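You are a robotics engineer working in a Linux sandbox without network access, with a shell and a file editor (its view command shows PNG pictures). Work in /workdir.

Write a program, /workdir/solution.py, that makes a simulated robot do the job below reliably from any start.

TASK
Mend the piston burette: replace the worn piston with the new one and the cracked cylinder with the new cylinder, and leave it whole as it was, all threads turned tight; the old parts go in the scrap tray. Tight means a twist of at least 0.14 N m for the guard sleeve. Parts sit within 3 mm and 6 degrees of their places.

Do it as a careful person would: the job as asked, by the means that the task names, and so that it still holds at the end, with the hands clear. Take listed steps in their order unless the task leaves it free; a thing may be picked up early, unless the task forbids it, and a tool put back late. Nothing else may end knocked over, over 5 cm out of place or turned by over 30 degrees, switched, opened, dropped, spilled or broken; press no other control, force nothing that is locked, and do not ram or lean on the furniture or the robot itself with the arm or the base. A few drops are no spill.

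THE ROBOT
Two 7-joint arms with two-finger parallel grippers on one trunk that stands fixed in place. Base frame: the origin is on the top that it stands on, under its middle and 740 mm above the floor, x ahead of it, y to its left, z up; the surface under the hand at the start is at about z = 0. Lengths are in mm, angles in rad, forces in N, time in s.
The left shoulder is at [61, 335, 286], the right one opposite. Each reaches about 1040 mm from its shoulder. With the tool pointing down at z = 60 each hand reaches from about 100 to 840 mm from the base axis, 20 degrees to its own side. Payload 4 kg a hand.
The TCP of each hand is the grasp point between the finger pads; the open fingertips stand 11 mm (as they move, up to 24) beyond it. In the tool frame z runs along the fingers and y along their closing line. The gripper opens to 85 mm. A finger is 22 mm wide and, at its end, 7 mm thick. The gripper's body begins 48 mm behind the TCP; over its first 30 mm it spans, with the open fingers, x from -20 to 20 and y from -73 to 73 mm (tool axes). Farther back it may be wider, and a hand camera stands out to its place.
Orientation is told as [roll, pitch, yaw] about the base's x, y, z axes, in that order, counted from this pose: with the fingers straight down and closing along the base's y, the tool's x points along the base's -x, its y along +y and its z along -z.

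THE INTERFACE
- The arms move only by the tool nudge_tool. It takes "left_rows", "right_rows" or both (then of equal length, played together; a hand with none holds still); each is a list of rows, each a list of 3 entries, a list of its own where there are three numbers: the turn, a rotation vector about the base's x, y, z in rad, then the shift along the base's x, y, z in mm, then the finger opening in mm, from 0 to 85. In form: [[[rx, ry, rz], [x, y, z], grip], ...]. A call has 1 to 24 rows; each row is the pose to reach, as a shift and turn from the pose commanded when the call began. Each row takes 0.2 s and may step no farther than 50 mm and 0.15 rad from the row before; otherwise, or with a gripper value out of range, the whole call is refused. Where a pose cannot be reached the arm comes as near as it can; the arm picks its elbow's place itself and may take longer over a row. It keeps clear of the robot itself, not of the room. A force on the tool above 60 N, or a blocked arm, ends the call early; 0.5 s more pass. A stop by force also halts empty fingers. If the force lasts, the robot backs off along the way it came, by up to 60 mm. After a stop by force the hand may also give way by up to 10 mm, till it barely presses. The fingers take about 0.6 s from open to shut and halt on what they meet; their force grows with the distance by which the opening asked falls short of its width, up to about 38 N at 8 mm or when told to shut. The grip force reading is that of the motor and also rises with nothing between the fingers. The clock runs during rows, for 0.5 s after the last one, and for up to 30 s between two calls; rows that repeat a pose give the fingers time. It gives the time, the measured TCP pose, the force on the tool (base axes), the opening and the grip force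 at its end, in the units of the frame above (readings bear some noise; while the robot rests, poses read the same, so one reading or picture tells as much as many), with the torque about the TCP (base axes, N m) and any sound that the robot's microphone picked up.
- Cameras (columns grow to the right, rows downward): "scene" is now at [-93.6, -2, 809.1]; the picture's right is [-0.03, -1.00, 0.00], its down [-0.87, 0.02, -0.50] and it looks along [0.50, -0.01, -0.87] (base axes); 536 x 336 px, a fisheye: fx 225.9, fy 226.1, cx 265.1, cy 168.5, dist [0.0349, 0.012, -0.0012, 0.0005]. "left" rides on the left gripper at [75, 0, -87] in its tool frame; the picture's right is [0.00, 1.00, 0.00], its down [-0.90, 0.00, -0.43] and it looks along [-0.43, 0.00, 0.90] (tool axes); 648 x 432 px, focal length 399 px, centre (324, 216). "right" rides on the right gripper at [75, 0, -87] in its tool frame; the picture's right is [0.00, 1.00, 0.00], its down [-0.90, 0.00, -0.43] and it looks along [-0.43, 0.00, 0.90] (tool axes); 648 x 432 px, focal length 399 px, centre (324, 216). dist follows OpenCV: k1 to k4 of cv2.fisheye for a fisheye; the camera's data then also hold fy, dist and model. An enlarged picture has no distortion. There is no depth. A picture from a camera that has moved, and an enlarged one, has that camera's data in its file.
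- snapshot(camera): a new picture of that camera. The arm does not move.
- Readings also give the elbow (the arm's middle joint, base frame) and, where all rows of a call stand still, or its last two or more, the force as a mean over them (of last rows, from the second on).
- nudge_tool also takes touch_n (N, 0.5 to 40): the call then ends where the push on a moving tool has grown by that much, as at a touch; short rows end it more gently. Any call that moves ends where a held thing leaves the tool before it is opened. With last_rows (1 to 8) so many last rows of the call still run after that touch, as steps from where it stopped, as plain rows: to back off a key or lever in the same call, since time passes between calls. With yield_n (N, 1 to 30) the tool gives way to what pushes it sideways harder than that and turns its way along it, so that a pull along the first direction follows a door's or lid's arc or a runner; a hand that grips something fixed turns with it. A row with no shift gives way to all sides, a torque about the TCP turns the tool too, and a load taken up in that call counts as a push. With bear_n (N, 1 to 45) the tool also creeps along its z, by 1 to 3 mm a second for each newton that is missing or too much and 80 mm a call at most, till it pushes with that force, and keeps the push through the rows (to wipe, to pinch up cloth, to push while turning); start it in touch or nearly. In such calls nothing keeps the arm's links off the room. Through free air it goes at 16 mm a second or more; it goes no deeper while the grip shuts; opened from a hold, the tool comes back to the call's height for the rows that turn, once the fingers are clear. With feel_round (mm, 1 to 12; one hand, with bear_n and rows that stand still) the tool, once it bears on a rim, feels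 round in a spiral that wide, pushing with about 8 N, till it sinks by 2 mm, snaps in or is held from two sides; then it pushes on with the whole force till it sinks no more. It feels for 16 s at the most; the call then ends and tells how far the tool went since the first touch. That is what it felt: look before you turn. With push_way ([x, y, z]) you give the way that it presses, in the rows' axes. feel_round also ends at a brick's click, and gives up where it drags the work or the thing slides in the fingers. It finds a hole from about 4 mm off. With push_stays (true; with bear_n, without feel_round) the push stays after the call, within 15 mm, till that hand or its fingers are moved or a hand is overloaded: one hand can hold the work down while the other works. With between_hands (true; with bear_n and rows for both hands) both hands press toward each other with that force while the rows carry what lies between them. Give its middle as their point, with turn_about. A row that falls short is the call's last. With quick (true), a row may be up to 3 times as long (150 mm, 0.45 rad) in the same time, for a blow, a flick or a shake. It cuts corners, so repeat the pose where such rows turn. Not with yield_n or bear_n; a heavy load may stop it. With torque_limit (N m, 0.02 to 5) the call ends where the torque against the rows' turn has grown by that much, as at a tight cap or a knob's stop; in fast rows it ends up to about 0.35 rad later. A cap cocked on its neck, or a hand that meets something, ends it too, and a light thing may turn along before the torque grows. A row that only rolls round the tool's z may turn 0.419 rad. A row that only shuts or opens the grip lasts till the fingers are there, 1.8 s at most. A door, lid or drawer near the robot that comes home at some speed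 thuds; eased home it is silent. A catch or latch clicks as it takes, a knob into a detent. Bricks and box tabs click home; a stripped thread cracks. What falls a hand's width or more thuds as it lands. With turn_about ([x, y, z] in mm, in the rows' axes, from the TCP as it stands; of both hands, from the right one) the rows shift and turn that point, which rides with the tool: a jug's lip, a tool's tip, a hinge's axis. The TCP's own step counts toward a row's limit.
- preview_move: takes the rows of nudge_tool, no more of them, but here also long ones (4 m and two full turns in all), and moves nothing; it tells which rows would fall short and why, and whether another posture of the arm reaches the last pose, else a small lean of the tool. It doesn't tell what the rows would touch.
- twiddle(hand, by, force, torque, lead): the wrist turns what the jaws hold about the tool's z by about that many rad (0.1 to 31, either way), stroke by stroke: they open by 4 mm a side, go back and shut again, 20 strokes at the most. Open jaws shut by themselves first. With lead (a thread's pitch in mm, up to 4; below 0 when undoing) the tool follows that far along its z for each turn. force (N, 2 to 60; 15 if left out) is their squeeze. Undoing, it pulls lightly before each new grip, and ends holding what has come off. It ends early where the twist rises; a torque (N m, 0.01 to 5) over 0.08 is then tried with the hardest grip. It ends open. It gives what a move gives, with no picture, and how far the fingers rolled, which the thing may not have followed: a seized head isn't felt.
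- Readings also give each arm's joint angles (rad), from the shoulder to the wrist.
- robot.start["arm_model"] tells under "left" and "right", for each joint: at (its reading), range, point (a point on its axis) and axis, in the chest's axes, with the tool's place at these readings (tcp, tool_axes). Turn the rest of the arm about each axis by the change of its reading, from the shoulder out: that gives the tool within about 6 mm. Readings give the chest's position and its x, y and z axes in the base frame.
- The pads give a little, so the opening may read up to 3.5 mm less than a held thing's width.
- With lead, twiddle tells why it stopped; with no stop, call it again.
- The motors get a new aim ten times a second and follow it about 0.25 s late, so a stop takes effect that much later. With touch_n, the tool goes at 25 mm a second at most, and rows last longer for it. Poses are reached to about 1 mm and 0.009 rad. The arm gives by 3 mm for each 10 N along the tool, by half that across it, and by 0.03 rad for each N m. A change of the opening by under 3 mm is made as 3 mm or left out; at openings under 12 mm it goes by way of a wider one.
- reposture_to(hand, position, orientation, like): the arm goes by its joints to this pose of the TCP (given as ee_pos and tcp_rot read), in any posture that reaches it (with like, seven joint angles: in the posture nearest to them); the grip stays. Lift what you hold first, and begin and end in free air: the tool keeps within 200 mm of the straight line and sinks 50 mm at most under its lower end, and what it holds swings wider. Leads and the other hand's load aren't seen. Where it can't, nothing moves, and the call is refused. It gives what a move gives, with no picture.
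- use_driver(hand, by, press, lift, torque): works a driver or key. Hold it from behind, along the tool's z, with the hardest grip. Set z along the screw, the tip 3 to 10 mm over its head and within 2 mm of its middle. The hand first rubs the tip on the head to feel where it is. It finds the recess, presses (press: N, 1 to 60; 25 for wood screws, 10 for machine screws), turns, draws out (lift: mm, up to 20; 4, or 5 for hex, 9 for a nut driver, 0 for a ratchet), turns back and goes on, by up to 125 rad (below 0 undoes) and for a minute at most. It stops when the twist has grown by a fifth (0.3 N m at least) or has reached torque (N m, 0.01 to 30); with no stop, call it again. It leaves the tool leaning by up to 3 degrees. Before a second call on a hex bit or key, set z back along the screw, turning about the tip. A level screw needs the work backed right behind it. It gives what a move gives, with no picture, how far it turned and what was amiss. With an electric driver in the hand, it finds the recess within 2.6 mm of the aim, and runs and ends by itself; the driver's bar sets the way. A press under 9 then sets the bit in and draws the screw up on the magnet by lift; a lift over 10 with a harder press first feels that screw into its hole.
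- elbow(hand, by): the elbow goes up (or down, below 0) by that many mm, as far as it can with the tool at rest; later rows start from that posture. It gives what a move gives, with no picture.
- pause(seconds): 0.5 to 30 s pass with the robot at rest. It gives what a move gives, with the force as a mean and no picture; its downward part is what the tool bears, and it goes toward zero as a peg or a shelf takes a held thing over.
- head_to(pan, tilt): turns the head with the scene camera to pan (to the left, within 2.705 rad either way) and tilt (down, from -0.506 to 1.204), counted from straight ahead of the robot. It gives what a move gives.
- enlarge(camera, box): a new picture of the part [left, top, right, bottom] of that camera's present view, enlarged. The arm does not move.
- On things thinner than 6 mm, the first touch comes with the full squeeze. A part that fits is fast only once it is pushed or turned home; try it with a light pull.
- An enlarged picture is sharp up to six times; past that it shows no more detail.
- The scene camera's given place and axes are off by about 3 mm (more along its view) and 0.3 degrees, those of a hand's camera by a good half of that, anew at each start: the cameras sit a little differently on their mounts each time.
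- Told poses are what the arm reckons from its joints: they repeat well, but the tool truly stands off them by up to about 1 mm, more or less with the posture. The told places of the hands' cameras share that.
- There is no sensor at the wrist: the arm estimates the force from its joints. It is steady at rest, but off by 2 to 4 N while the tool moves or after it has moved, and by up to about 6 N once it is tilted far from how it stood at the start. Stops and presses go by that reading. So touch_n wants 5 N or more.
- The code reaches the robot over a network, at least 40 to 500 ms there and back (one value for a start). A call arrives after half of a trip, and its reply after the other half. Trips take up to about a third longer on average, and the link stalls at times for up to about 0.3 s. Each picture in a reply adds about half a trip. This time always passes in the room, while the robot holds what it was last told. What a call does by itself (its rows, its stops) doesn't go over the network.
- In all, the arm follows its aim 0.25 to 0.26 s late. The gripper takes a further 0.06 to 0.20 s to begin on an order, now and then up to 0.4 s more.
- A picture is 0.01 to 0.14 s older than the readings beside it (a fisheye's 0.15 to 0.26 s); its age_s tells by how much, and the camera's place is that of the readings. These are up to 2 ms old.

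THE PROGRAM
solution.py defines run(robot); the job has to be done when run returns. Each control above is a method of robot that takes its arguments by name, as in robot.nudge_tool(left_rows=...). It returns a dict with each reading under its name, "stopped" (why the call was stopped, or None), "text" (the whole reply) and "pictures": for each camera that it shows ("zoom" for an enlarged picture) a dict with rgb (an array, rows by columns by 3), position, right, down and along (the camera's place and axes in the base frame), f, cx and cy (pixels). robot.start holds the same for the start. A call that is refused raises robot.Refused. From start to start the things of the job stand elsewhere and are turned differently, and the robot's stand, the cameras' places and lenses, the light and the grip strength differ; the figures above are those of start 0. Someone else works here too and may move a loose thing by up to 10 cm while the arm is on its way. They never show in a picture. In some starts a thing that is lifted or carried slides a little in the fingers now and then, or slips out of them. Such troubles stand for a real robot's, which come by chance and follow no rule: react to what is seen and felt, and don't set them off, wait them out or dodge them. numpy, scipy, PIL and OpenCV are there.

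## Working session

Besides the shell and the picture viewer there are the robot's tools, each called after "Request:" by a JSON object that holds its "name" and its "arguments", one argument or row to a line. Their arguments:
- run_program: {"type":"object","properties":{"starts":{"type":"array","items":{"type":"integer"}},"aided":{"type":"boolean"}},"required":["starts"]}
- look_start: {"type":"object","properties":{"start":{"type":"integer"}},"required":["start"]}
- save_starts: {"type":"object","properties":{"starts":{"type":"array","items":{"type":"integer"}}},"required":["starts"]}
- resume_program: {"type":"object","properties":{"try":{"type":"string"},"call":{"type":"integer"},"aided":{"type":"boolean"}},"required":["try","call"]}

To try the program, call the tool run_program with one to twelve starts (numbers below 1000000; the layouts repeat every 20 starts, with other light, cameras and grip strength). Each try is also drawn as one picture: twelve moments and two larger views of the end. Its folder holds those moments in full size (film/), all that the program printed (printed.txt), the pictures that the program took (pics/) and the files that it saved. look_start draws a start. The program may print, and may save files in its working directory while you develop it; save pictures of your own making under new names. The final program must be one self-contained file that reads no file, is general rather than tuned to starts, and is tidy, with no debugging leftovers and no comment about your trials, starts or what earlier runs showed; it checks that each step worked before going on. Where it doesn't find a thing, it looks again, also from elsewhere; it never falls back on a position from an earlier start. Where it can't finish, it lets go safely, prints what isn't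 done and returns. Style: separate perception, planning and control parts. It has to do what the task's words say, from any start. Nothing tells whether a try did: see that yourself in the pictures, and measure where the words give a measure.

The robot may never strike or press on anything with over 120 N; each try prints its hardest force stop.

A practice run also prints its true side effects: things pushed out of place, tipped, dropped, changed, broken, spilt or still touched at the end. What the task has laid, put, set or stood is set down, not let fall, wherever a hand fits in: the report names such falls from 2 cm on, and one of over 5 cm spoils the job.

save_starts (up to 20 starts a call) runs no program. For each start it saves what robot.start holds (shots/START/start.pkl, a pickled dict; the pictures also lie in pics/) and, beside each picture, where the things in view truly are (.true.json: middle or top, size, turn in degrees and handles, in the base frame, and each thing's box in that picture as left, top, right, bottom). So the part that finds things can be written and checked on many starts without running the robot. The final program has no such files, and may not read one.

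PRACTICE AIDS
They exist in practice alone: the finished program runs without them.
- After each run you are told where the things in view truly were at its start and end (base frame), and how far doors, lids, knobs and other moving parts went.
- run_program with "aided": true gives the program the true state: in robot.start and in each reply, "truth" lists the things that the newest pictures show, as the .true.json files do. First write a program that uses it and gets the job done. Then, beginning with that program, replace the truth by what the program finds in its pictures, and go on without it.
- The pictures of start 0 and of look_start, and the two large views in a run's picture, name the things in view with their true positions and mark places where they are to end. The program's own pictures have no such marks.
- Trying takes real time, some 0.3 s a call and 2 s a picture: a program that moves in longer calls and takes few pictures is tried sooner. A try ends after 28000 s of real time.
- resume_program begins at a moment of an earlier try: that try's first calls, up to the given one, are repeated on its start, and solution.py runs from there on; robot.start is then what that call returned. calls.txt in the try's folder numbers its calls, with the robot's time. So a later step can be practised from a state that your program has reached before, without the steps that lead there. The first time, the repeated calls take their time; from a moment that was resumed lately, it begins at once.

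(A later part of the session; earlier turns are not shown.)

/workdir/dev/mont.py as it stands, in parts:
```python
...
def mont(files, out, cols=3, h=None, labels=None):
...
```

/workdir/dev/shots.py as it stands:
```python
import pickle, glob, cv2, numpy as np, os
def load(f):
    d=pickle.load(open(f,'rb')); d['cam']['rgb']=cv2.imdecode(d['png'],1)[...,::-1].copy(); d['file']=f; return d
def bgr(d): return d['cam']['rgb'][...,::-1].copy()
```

Request:
{"name": "run_program", "arguments": {
  "starts": [20,21,22,23,24,25,26,27,28,29],
  "aided": true
}}

```text
start 20: the program ran to its end; ended at 15 s after 20 calls; force stops 0; side effects: none; picture: runs/019_start20/film.png
truly, at the start (base frame, mm): new piston middle [307.0, -88.0, 13.0], turned -18.0 degrees; new cylinder middle [246.0, 267.0, 35.0], turned 38.0 degrees; guard sleeve middle [208.0, 0.0, 92.0], turned -90.0 degrees; scrap top [218.0, -250.0, 4.0], turned -90.0 degrees; burette leaflet middle [455.0, -45.0, 133.0], turned -90.0 degrees; scrap tray middle [218.0, -250.0, 14.0], turned -90.0 degrees
truly, at the end (base frame, mm): new cylinder middle [246.0, 267.0, 35.0], turned 38.0 degrees; guard sleeve middle [208.0, 0.0, 92.0], turned -90.0 degrees; scrap top [218.0, -250.0, 4.0], turned -90.0 degrees
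[307.0, -88.0, 13.0]

start 21: the program ran to its end; ended at 22 s after 20 calls; force stops 0; side effects: none; picture: runs/019_start21/film.png
truly, at the start (base frame, mm): new cylinder middle [282.0, 216.0, 35.0], turned -93.0 degrees; guard sleeve middle [308.0, 0.0, 92.0], turned -90.0 degrees; scrap top [318.0, -250.0, 4.0], turned -90.0 degrees; burette leaflet middle [570.0, 53.0, 133.0], turned -87.0 degrees; scrap tray middle [318.0, -250.0, 14.0], turned -90.0 degrees
truly, at the end (base frame, mm): new piston middle [181.0, 200.0, 13.0], turned -121.0 degrees; new cylinder middle [282.0, 216.0, 35.0], turned -93.0 degrees; guard sleeve middle [308.0, 0.0, 92.0], turned -90.0 degrees; scrap top [318.0, -250.0, 4.0], turned -90.0 degrees
[181.0, 200.0, 13.0]

start 22: the program ran to its end; ended at 14 s after 20 calls; force stops 0; side effects: none; picture: runs/019_start22/film.png
truly, at the start (base frame, mm): new cylinder middle [208.0, 219.0, 35.0], turned -1.0 degrees; guard sleeve middle [158.0, 50.0, 92.0], turned -90.0 degrees; scrap top [168.0, -200.0, 4.0], turned -90.0 degrees; burette leaflet middle [465.0, -87.0, 133.0], turned -71.0 degrees; scrap tray middle [168.0, -200.0, 14.0], turned -90.0 degrees
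truly, at the end (base frame, mm): new piston middle [118.0, 211.0, 13.0], turned -4.0 degrees; new cylinder middle [208.0, 219.0, 35.0], turned -1.0 degrees; guard sleeve middle [158.0, 50.0, 92.0], turned -90.0 degrees; scrap top [168.0, -200.0, 4.0], turned -90.0 degrees
[118.0, 211.0, 13.0]

start 23: the program ran to its end; ended at 16 s after 20 calls; force stops 0; side effects: none; picture: runs/019_start23/film.png
truly, at the start (base frame, mm): new piston middle [191.0, 291.0, 13.0], turned -46.0 degrees; new cylinder middle [17.0, 160.0, 35.0], turned -56.0 degrees; guard sleeve middle [208.0, 100.0, 92.0], turned -90.0 degrees; scrap top [218.0, -150.0, 4.0], turned -90.0 degrees; burette leaflet middle [424.0, -15.0, 133.0], turned -96.0 degrees; scrap tray middle [218.0, -150.0, 14.0], turned -90.0 degrees
truly, at the end (base frame, mm): new piston middle [191.0, 291.0, 13.0], turned -46.0 degrees; new cylinder middle [17.0, 160.0, 35.0], turned -56.0 degrees; guard sleeve middle [208.0, 100.0, 92.0], turned -90.0 degrees; scrap top [218.0, -150.0, 4.0], turned -90.0 degrees
[191.0, 291.0, 13.0]

start 24: the program ran to its end; ended at 12 s after 20 calls; force stops 0; side effects: none; picture: runs/019_start24/film.png
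truly, at the start (base frame, mm): new piston middle [243.0, 28.0, 13.0], turned -145.0 degrees; new cylinder middle [567.0, 61.0, 35.0], turned -18.0 degrees; guard sleeve middle [550.0, -42.0, 92.0], turned 0.0 degrees; scrap top [800.0, -32.0, 4.0], turned 0.0 degrees; burette leaflet middle [470.0, 262.0, 133.0], turned 2.0 degrees
truly, at the end (base frame, mm): new cylinder middle [567.0, 61.0, 35.0], turned -18.0 degrees; guard sleeve middle [550.0, -42.0, 92.0], turned 0.0 degrees; scrap top [800.0, -32.0, 4.0], turned 0.0 degrees; burette leaflet middle [470.0, 262.0, 133.0], turned 2.0 degrees
[243.0, 28.0, 13.0]

start 25: the program ran to its end; ended at 18 s after 20 calls; force stops 0; side effects: none; picture: runs/019_start25/film.png
truly, at the start (base frame, mm): new cylinder middle [304.0, 155.0, 35.0], turned -66.0 degrees; guard sleeve middle [208.0, 100.0, 92.0], turned -90.0 degrees; scrap top [218.0, -150.0, 4.0], turned -90.0 degrees; burette leaflet middle [462.0, 128.0, 133.0], turned -93.0 degrees; scrap tray middle [218.0, -150.0, 14.0], turned -90.0 degrees
truly, at the end (base frame, mm): new piston middle [141.0, 191.0, 13.0], turned -168.0 degrees; new cylinder middle [304.0, 155.0, 35.0], turned -66.0 degrees; guard sleeve middle [208.0, 100.0, 92.0], turned -90.0 degrees; scrap top [218.0, -150.0, 4.0], turned -90.0 degrees; burette leaflet middle [462.0, 128.0, 133.0], turned -93.0 degrees
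[141.0, 191.0, 13.0]

start 26: the program ran to its end; ended at 14 s after 20 calls; force stops 0; side effects: none; picture: runs/019_start26/film.png
truly, at the start (base frame, mm): new piston middle [114.0, 253.0, 13.0], turned 7.0 degrees; new cylinder middle [353.0, 92.0, 35.0], turned -57.0 degrees; guard sleeve middle [208.0, 100.0, 92.0], turned -90.0 degrees; scrap top [218.0, -150.0, 4.0], turned -90.0 degrees; burette leaflet middle [523.0, 44.0, 133.0], turned -98.0 degrees; scrap tray middle [218.0, -150.0, 14.0], turned -90.0 degrees
truly, at the end (base frame, mm): new piston middle [114.0, 253.0, 13.0], turned 7.0 degrees; new cylinder middle [353.0, 92.0, 35.0], turned -57.0 degrees; guard sleeve middle [208.0, 100.0, 92.0], turned -90.0 degrees; scrap top [218.0, -150.0, 4.0], turned -90.0 degrees
[114.0, 253.0, 13.0]

start 27: the program ran to its end; ended at 16 s after 20 calls; force stops 0; side effects: none; picture: runs/019_start27/film.png
truly, at the start (base frame, mm): new piston middle [338.0, 169.0, 13.0], turned 166.0 degrees; new cylinder middle [190.0, 290.0, 35.0], turned -118.0 degrees; guard sleeve middle [208.0, 0.0, 92.0], turned -90.0 degrees; scrap top [218.0, -250.0, 4.0], turned -90.0 degrees; burette leaflet middle [508.0, 76.0, 133.0], turned -92.0 degrees; scrap tray middle [218.0, -250.0, 14.0], turned -90.0 degrees
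truly, at the end (base frame, mm): new cylinder middle [190.0, 290.0, 35.0], turned -118.0 degrees; guard sleeve middle [208.0, 0.0, 92.0], turned -90.0 degrees; scrap top [218.0, -250.0, 4.0], turned -90.0 degrees
[338.0, 169.0, 13.0]

start 28: the program ran to its end; ended at 13 s after 20 calls; force stops 0; side effects: none; picture: runs/019_start28/film.png
truly, at the start (base frame, mm): new cylinder middle [179.0, 335.0, 35.0], turned -125.0 degrees; guard sleeve middle [258.0, 100.0, 92.0], turned -90.0 degrees; scrap top [268.0, -150.0, 4.0], turned -90.0 degrees; burette leaflet middle [528.0, 135.0, 133.0], turned -79.0 degrees; scrap tray middle [268.0, -150.0, 14.0], turned -90.0 degrees
truly, at the end (base frame, mm): new piston middle [302.0, 190.0, 13.0], turned -27.0 degrees; new cylinder middle [179.0, 335.0, 35.0], turned -125.0 degrees; valve head middle [258.0, 100.0, 125.0], turned -90.0 degrees; guard sleeve middle [258.0, 100.0, 92.0], turned -90.0 degrees; scrap top [268.0, -150.0, 4.0], turned -90.0 degrees; burette leaflet middle [528.0, 135.0, 133.0], turned -79.0 degrees
[302.0, 190.0, 13.0]

start 29: the program ran to its end; ended at 16 s after 20 calls; force stops 0; side effects: none; picture: runs/019_start29/film.png
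truly, at the start (base frame, mm): new cylinder middle [269.0, 224.0, 35.0], turned -170.0 degrees; guard sleeve middle [258.0, 50.0, 92.0], turned -90.0 degrees; scrap top [268.0, -200.0, 4.0], turned -90.0 degrees; burette leaflet middle [462.0, 133.0, 133.0], turned -86.0 degrees; scrap tray middle [268.0, -200.0, 14.0], turned -90.0 degrees
truly, at the end (base frame, mm): new cylinder middle [269.0, 224.0, 35.0], turned -170.0 degrees; guard sleeve middle [258.0, 50.0, 92.0], turned -90.0 degrees; scrap top [268.0, -200.0, 4.0], turned -90.0 degrees; burette leaflet middle [462.0, 133.0, 133.0], turned -86.0 degrees
[166.0, 166.0, 13.0]
```

Request:
{"name": "run_program", "arguments": {
  "starts": [30,31,32,33,34,35,36,37,38,39],
  "aided": true
}}

```text
start 30: the program ran to its end; ended at 17 s after 20 calls; force stops 0; side effects: none; picture: runs/020_start30/film.png
truly, at the start (base frame, mm): new cylinder middle [29.0, 247.0, 35.0], turned -148.0 degrees; guard sleeve middle [158.0, 150.0, 92.0], turned -90.0 degrees; scrap top [168.0, -100.0, 4.0], turned -90.0 degrees; burette leaflet middle [446.0, 125.0, 133.0], turned -76.0 degrees; scrap tray middle [168.0, -100.0, 14.0], turned -90.0 degrees
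truly, at the end (base frame, mm): new piston middle [233.0, 234.0, 13.0], turned -32.0 degrees; new cylinder middle [29.0, 247.0, 35.0], turned -148.0 degrees; valve head middle [158.0, 150.0, 125.0], turned -90.0 degrees; guard sleeve middle [158.0, 150.0, 92.0], turned -90.0 degrees; scrap top [168.0, -100.0, 4.0], turned -90.0 degrees; burette leaflet middle [446.0, 125.0, 133.0], turned -76.0 degrees
[233.0, 234.0, 13.0]

start 31: the program ran to its end; ended at 16 s after 20 calls; force stops 0; side effects: none; picture: runs/020_start31/film.png
truly, at the start (base frame, mm): new piston middle [364.0, 244.0, 13.0], turned -164.0 degrees; new cylinder middle [205.0, 361.0, 35.0], turned -41.0 degrees; guard sleeve middle [208.0, 150.0, 92.0], turned -90.0 degrees; scrap top [218.0, -100.0, 4.0], turned -90.0 degrees; burette leaflet middle [544.0, 215.0, 133.0], turned -82.0 degrees; scrap tray middle [218.0, -100.0, 14.0], turned -90.0 degrees
truly, at the end (base frame, mm): new piston middle [364.0, 244.0, 13.0], turned -164.0 degrees; new cylinder middle [205.0, 361.0, 35.0], turned -41.0 degrees; valve head middle [208.0, 150.0, 125.0], turned -90.0 degrees; guard sleeve middle [208.0, 150.0, 92.0], turned -90.0 degrees; scrap top [218.0, -100.0, 4.0], turned -90.0 degrees; burette leaflet middle [544.0, 215.0, 133.0], turned -82.0 degrees
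[364.0, 244.0, 13.0]

start 32: the program ran to its end; ended at 17 s after 20 calls; force stops 0; side effects: none; picture: runs/020_start32/film.png
truly, at the start (base frame, mm): new piston middle [386.0, 218.0, 13.0], turned -88.0 degrees; new cylinder middle [184.0, 208.0, 35.0], turned 137.0 degrees; guard sleeve middle [258.0, 50.0, 92.0], turned -90.0 degrees; scrap top [268.0, -200.0, 4.0], turned -90.0 degrees; burette leaflet middle [557.0, 57.0, 133.0], turned -79.0 degrees; scrap tray middle [268.0, -200.0, 14.0], turned -90.0 degrees
truly, at the end (base frame, mm): new piston middle [386.0, 218.0, 13.0], turned -88.0 degrees; new cylinder middle [184.0, 208.0, 35.0], turned 137.0 degrees; guard sleeve middle [258.0, 50.0, 92.0], turned -90.0 degrees; scrap top [268.0, -200.0, 4.0], turned -90.0 degrees
[386.0, 218.0, 13.0]

start 33: the program ran to its end; ended at 15 s after 20 calls; force stops 0; side effects: none; picture: runs/020_start33/film.png
truly, at the start (base frame, mm): new piston middle [4.0, 403.0, 13.0], turned -37.0 degrees; new cylinder middle [246.0, 268.0, 35.0], turned 155.0 degrees; guard sleeve middle [158.0, 200.0, 92.0], turned -90.0 degrees; scrap top [168.0, -50.0, 4.0], turned -90.0 degrees; burette leaflet middle [448.0, 133.0, 133.0], turned -71.0 degrees; scrap tray middle [168.0, -50.0, 14.0], turned -90.0 degrees
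truly, at the end (base frame, mm): new piston middle [4.0, 403.0, 13.0], turned -37.0 degrees; new cylinder middle [246.0, 268.0, 35.0], turned 155.0 degrees; valve head middle [158.0, 200.0, 125.0], turned -90.0 degrees; guard sleeve middle [158.0, 200.0, 92.0], turned -90.0 degrees; scrap top [168.0, -50.0, 4.0], turned -90.0 degrees; burette leaflet middle [448.0, 133.0, 133.0], turned -71.0 degrees
[4.0, 403.0, 13.0]

start 34: the program ran to its end; ended at 27 s after 20 calls; force stops 0; side effects: none; picture: runs/020_start34/film.png
truly, at the start (base frame, mm): new piston middle [314.0, 71.0, 13.0], turned -9.0 degrees; new cylinder middle [226.0, 225.0, 35.0], turned -118.0 degrees; guard sleeve middle [208.0, 0.0, 92.0], turned -90.0 degrees; scrap top [218.0, -250.0, 4.0], turned -90.0 degrees; burette leaflet middle [498.0, -70.0, 133.0], turned -91.0 degrees; scrap tray middle [218.0, -250.0, 14.0], turned -90.0 degrees
truly, at the end (base frame, mm): new cylinder middle [226.0, 225.0, 35.0], turned -118.0 degrees; guard sleeve middle [208.0, 0.0, 92.0], turned -90.0 degrees; scrap top [218.0, -250.0, 4.0], turned -90.0 degrees
[314.0, 71.0, 13.0]

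start 35: the program ran to its end; ended at 22 s after 20 calls; force stops 0; side effects: none; picture: runs/020_start35/film.png
truly, at the start (base frame, mm): new piston middle [367.0, 246.0, 13.0], turned -126.0 degrees; new cylinder middle [240.0, 11.0, 35.0], turned 85.0 degrees; valve head middle [308.0, 0.0, 125.0], turned -90.0 degrees; guard sleeve middle [308.0, 0.0, 92.0], turned -90.0 degrees; scrap top [318.0, -250.0, 4.0], turned -90.0 degrees; burette leaflet middle [590.0, -18.0, 133.0], turned -82.0 degrees; scrap tray middle [318.0, -250.0, 14.0], turned -90.0 degrees
truly, at the end (base frame, mm): new piston middle [367.0, 246.0, 13.0], turned -126.0 degrees; new cylinder middle [240.0, 11.0, 35.0], turned 85.0 degrees; guard sleeve middle [308.0, 0.0, 92.0], turned -90.0 degrees; scrap top [318.0, -250.0, 4.0], turned -90.0 degrees
[367.0, 246.0, 13.0]

start 36: the program ran to its end; ended at 15 s after 20 calls; force stops 0; side effects: none; picture: runs/020_start36/film.png
truly, at the start (base frame, mm): new cylinder middle [333.0, 212.0, 35.0], turned 71.0 degrees; valve head middle [308.0, 0.0, 125.0], turned -90.0 degrees; guard sleeve middle [308.0, 0.0, 92.0], turned -90.0 degrees; scrap top [318.0, -250.0, 4.0], turned -90.0 degrees; burette leaflet middle [549.0, 1.0, 133.0], turned -84.0 degrees; scrap tray middle [318.0, -250.0, 14.0], turned -90.0 degrees
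truly, at the end (base frame, mm): new cylinder middle [333.0, 212.0, 35.0], turned 71.0 degrees; guard sleeve middle [308.0, 0.0, 92.0], turned -90.0 degrees; scrap top [318.0, -250.0, 4.0], turned -90.0 degrees
[227.0, 100.0, 13.0]

start 37: the program ran to its end; ended at 17 s after 20 calls; force stops 0; side effects: none; picture: runs/020_start37/film.png
truly, at the start (base frame, mm): new cylinder middle [245.0, 404.0, 35.0], turned -52.0 degrees; guard sleeve middle [208.0, 150.0, 92.0], turned -90.0 degrees; scrap top [218.0, -100.0, 4.0], turned -90.0 degrees; burette leaflet middle [466.0, 272.0, 133.0], turned -74.0 degrees; scrap tray middle [218.0, -100.0, 14.0], turned -90.0 degrees
truly, at the end (base frame, mm): new piston middle [193.0, 267.0, 13.0], turned -95.0 degrees; new cylinder middle [245.0, 404.0, 35.0], turned -52.0 degrees; valve head middle [208.0, 150.0, 125.0], turned -90.0 degrees; guard sleeve middle [208.0, 150.0, 92.0], turned -90.0 degrees; scrap top [218.0, -100.0, 4.0], turned -90.0 degrees; burette leaflet middle [466.0, 272.0, 133.0], turned -74.0 degrees
[193.0, 267.0, 13.0]

start 38: the program ran to its end; ended at 18 s after 20 calls; force stops 0; side effects: none; picture: runs/020_start38/film.png
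truly, at the start (base frame, mm): new piston middle [316.0, -62.0, 13.0], turned -9.0 degrees; new cylinder middle [243.0, 266.0, 35.0], turned -2.0 degrees; guard sleeve middle [208.0, 0.0, 92.0], turned -90.0 degrees; scrap top [218.0, -250.0, 4.0], turned -90.0 degrees; burette leaflet middle [546.0, -47.0, 133.0], turned -79.0 degrees; scrap tray middle [218.0, -250.0, 14.0], turned -90.0 degrees
truly, at the end (base frame, mm): new cylinder middle [243.0, 266.0, 35.0], turned -2.0 degrees; guard sleeve middle [208.0, 0.0, 92.0], turned -90.0 degrees; scrap top [218.0, -250.0, 4.0], turned -90.0 degrees
[316.0, -62.0, 13.0]

start 39: the program ran to its end; ended at 14 s after 20 calls; force stops 0; side effects: none; picture: runs/020_start39/film.png
truly, at the start (base frame, mm): new piston middle [426.0, 66.0, 13.0], turned 9.0 degrees; new cylinder middle [553.0, 56.0, 35.0], turned 43.0 degrees; valve head middle [550.0, -42.0, 125.0], turned 0.0 degrees; guard sleeve middle [550.0, -42.0, 92.0], turned 0.0 degrees; scrap top [800.0, -32.0, 4.0], turned 0.0 degrees; burette leaflet middle [673.0, 231.0, 133.0], turned 2.0 degrees
truly, at the end (base frame, mm): guard sleeve middle [550.0, -42.0, 92.0], turned 0.0 degrees; scrap top [800.0, -32.0, 4.0], turned 0.0 degrees
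[426.0, 66.0, 13.0]
```

```bash
cd /workdir; cat > dev/v1.py <<'EOF'
import sys; sys.path.insert(0,'dev')
from shots import *; from mont import mont
import json
lay={}
for d in sorted(glob.glob('runs/019_*')+glob.glob('runs/020_*')):
    fs=sorted(glob.glob(d+'/shot*.pkl')); k=load(fs[-1])['known']
    lay[int(d.split('start')[1])%20]={n:dict(p=v['centre'],yaw=v['yaw']) for n,v in k.items() if 'centre' in v}
json.dump(lay,open('dev/layouts.json','w'))
ims=[];labs=[]
for s in (33,30,35,24,37,23):
    d=glob.glob(f'runs/0[12][90]_start{s}')[-1]; fs=sorted(glob.glob(d+'/shot*.pkl'))
    ims.append(bgr(load(fs[1]))); labs.append(str(s))
mont(ims,'pics/m.png',3,None,labs)
EOF
python3 dev/v1.py
```

```text
(no output)
```

View /workdir/pics/m.png

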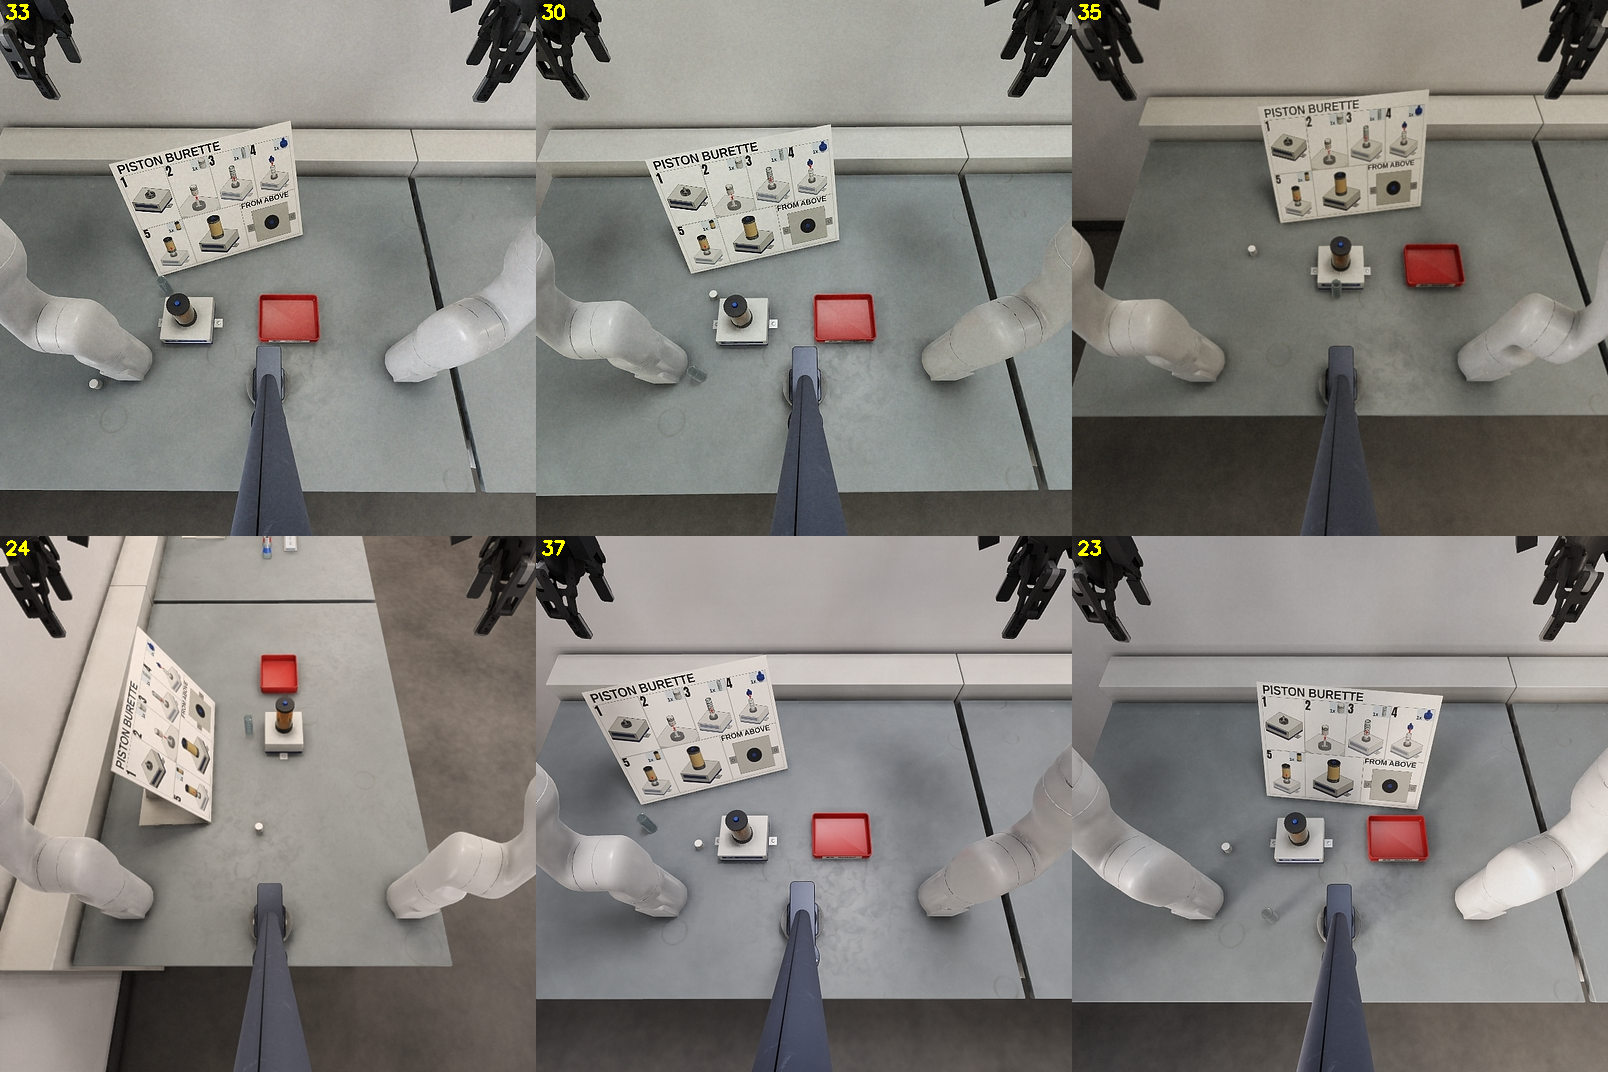

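```bash
cd /workdir; ls; ls src dev runs; cat src/a_geometry.py; cat src/c_planning.py
```

```text
dev
pics
runs
shots
solution.py
src
start0
dev:
layouts.json
lib0.py
log.py
mont.py
ortho.py
shots.py
t1.py
t2.py
v1.py

runs:
002_start0
003_start0
004_start0
005_start0
006_start0
007_start0
008_start0
009_start0
010_start0
011_start0
012_start0
013_start0
014_start0
015_start0
016_start0
017_start0
018_start20
018_start24
019_start20
019_start21
019_start22
019_start23
019_start24
019_start25
019_start26
019_start27
019_start28
019_start29
020_start30
020_start31
020_start32
020_start33
020_start34
020_start35
020_start36
020_start37
020_start38
020_start39

src:
a_geometry.py
c_planning.py
"""Mend a piston burette with a two-armed robot.

The guard sleeve is unscrewed, the valve head is set aside, the cracked cylinder and the worn
piston go into the scrap tray, and the burette is built up again with the new parts.

Parts of this file: geometry, perception, planning, control, and the job itself.
Lengths are in mm, angles in rad, forces in N, all in the base frame unless stated otherwise.
"""
from dataclasses import dataclass, field, replace

import cv2
import numpy as np
from scipy import ndimage
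from scipy.optimize import least_squares
from scipy.spatial.transform import Rotation

# ======================================================================================
# Geometry
# ======================================================================================

UP = np.array([0.0, 0.0, 1.0])
TOOL_DOWN = np.diag([-1.0, 1.0, -1.0])


class Failure(Exception):
    """A step cannot be done."""


def unit(vectors):
    return vectors / np.maximum(np.linalg.norm(vectors, axis=-1, keepdims=True), 1e-9)


def wrap(angle):
    return (angle + np.pi) % (2 * np.pi) - np.pi


def level(heading):
    """Horizontal unit vectors."""
    return np.stack([np.cos(heading), np.sin(heading), np.zeros_like(heading)], -1)


def at_height(point, z):
    return np.array([point[0], point[1], z], float)


def tool_axes(yaw, tilt):
    """Tool axes (as columns) for a turn about the vertical and a lean about the closing line."""
    yaw, tilt = np.broadcast_arrays(np.asarray(yaw, float), np.asarray(tilt, float))
    ahead, sin, cos = level(yaw), np.sin(tilt)[..., None], np.cos(tilt)[..., None]
    return np.stack([sin * UP - cos * ahead, level(yaw + np.pi / 2), -sin * ahead - cos * UP], -1)


def fingertip(opening):
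    """How far the fingertips stand beyond the TCP."""
    return 24.0 - 13.0 * (opening / 85.0) ** 2.5


@dataclass(frozen=True)
class Stance:
    """A pose of the tool whose closing line is level."""
    position: np.ndarray
    yaw: float
    tilt: float = 0.0

    @property
    def axes(self):
        return tool_axes(self.yaw, self.tilt)

    def shifted(self, shift):
        return replace(self, position=self.position + shift)


# ======================================================================================
# Planning
# ======================================================================================

class Linkage:
    """An arm as upper arm, forearm and hand, with the elbow held as high as it goes."""
    ELBOW_BEND = (0.45, 2.44)
    WRIST_BEND = (0.3, 1.95)
    WRIST_SWING = 1.5
    ROLL = 2.55

    def __init__(self, model, chest):
        points = np.array(model["point"])
        self.shoulder = points[1] + chest
        self.upper = np.linalg.norm(points[3] - points[1])
        self.fore = np.linalg.norm(points[5] - points[3])
        self.hand = np.linalg.norm(np.array(model["tcp"]) - points[5])
        self.roll_sign = np.sign(np.dot(model["axis"][6], model["tool_axes"][2]))

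    def posture(self, position, axes):
        """Elbow, wrist, roll of the last joint, and how far the other joints are from their ends."""
        along = axes[..., 2]
        wrist = position - self.hand * along
        reach = np.linalg.norm(wrist - self.shoulder, axis=-1)
        outward = unit(wrist - self.shoulder)
        upward = unit(UP - outward * outward[..., 2:])
        square = reach ** 2 - self.upper ** 2 - self.fore ** 2
        bend = np.arccos(np.clip(square / (2 * self.upper * self.fore), -1, 1))
        rise = np.arctan2(self.fore * np.sin(bend), self.upper + self.fore * np.cos(bend))[..., None]
        elbow = self.shoulder + self.upper * (np.cos(rise) * outward + np.sin(rise) * upward)
        forearm = unit(wrist - elbow)
        hinge = unit(np.cross(forearm, along))
        wrist_bend = np.arccos(np.clip((forearm * along).sum(-1), -1, 1))
        swing = np.arccos(np.clip((hinge * np.cross(upward, outward)).sum(-1), -1, 1))
        neutral = np.cross(along, hinge)
        roll = np.arctan2(-(neutral * axes[..., 1]).sum(-1), (neutral * axes[..., 0]).sum(-1))
        slack = np.min([bend - self.ELBOW_BEND[0], self.ELBOW_BEND[1] - bend,
                        wrist_bend - self.WRIST_BEND[0], self.WRIST_BEND[1] - wrist_bend,
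                        self.WRIST_SWING - swing], axis=0)
        return elbow, wrist, roll, slack
```

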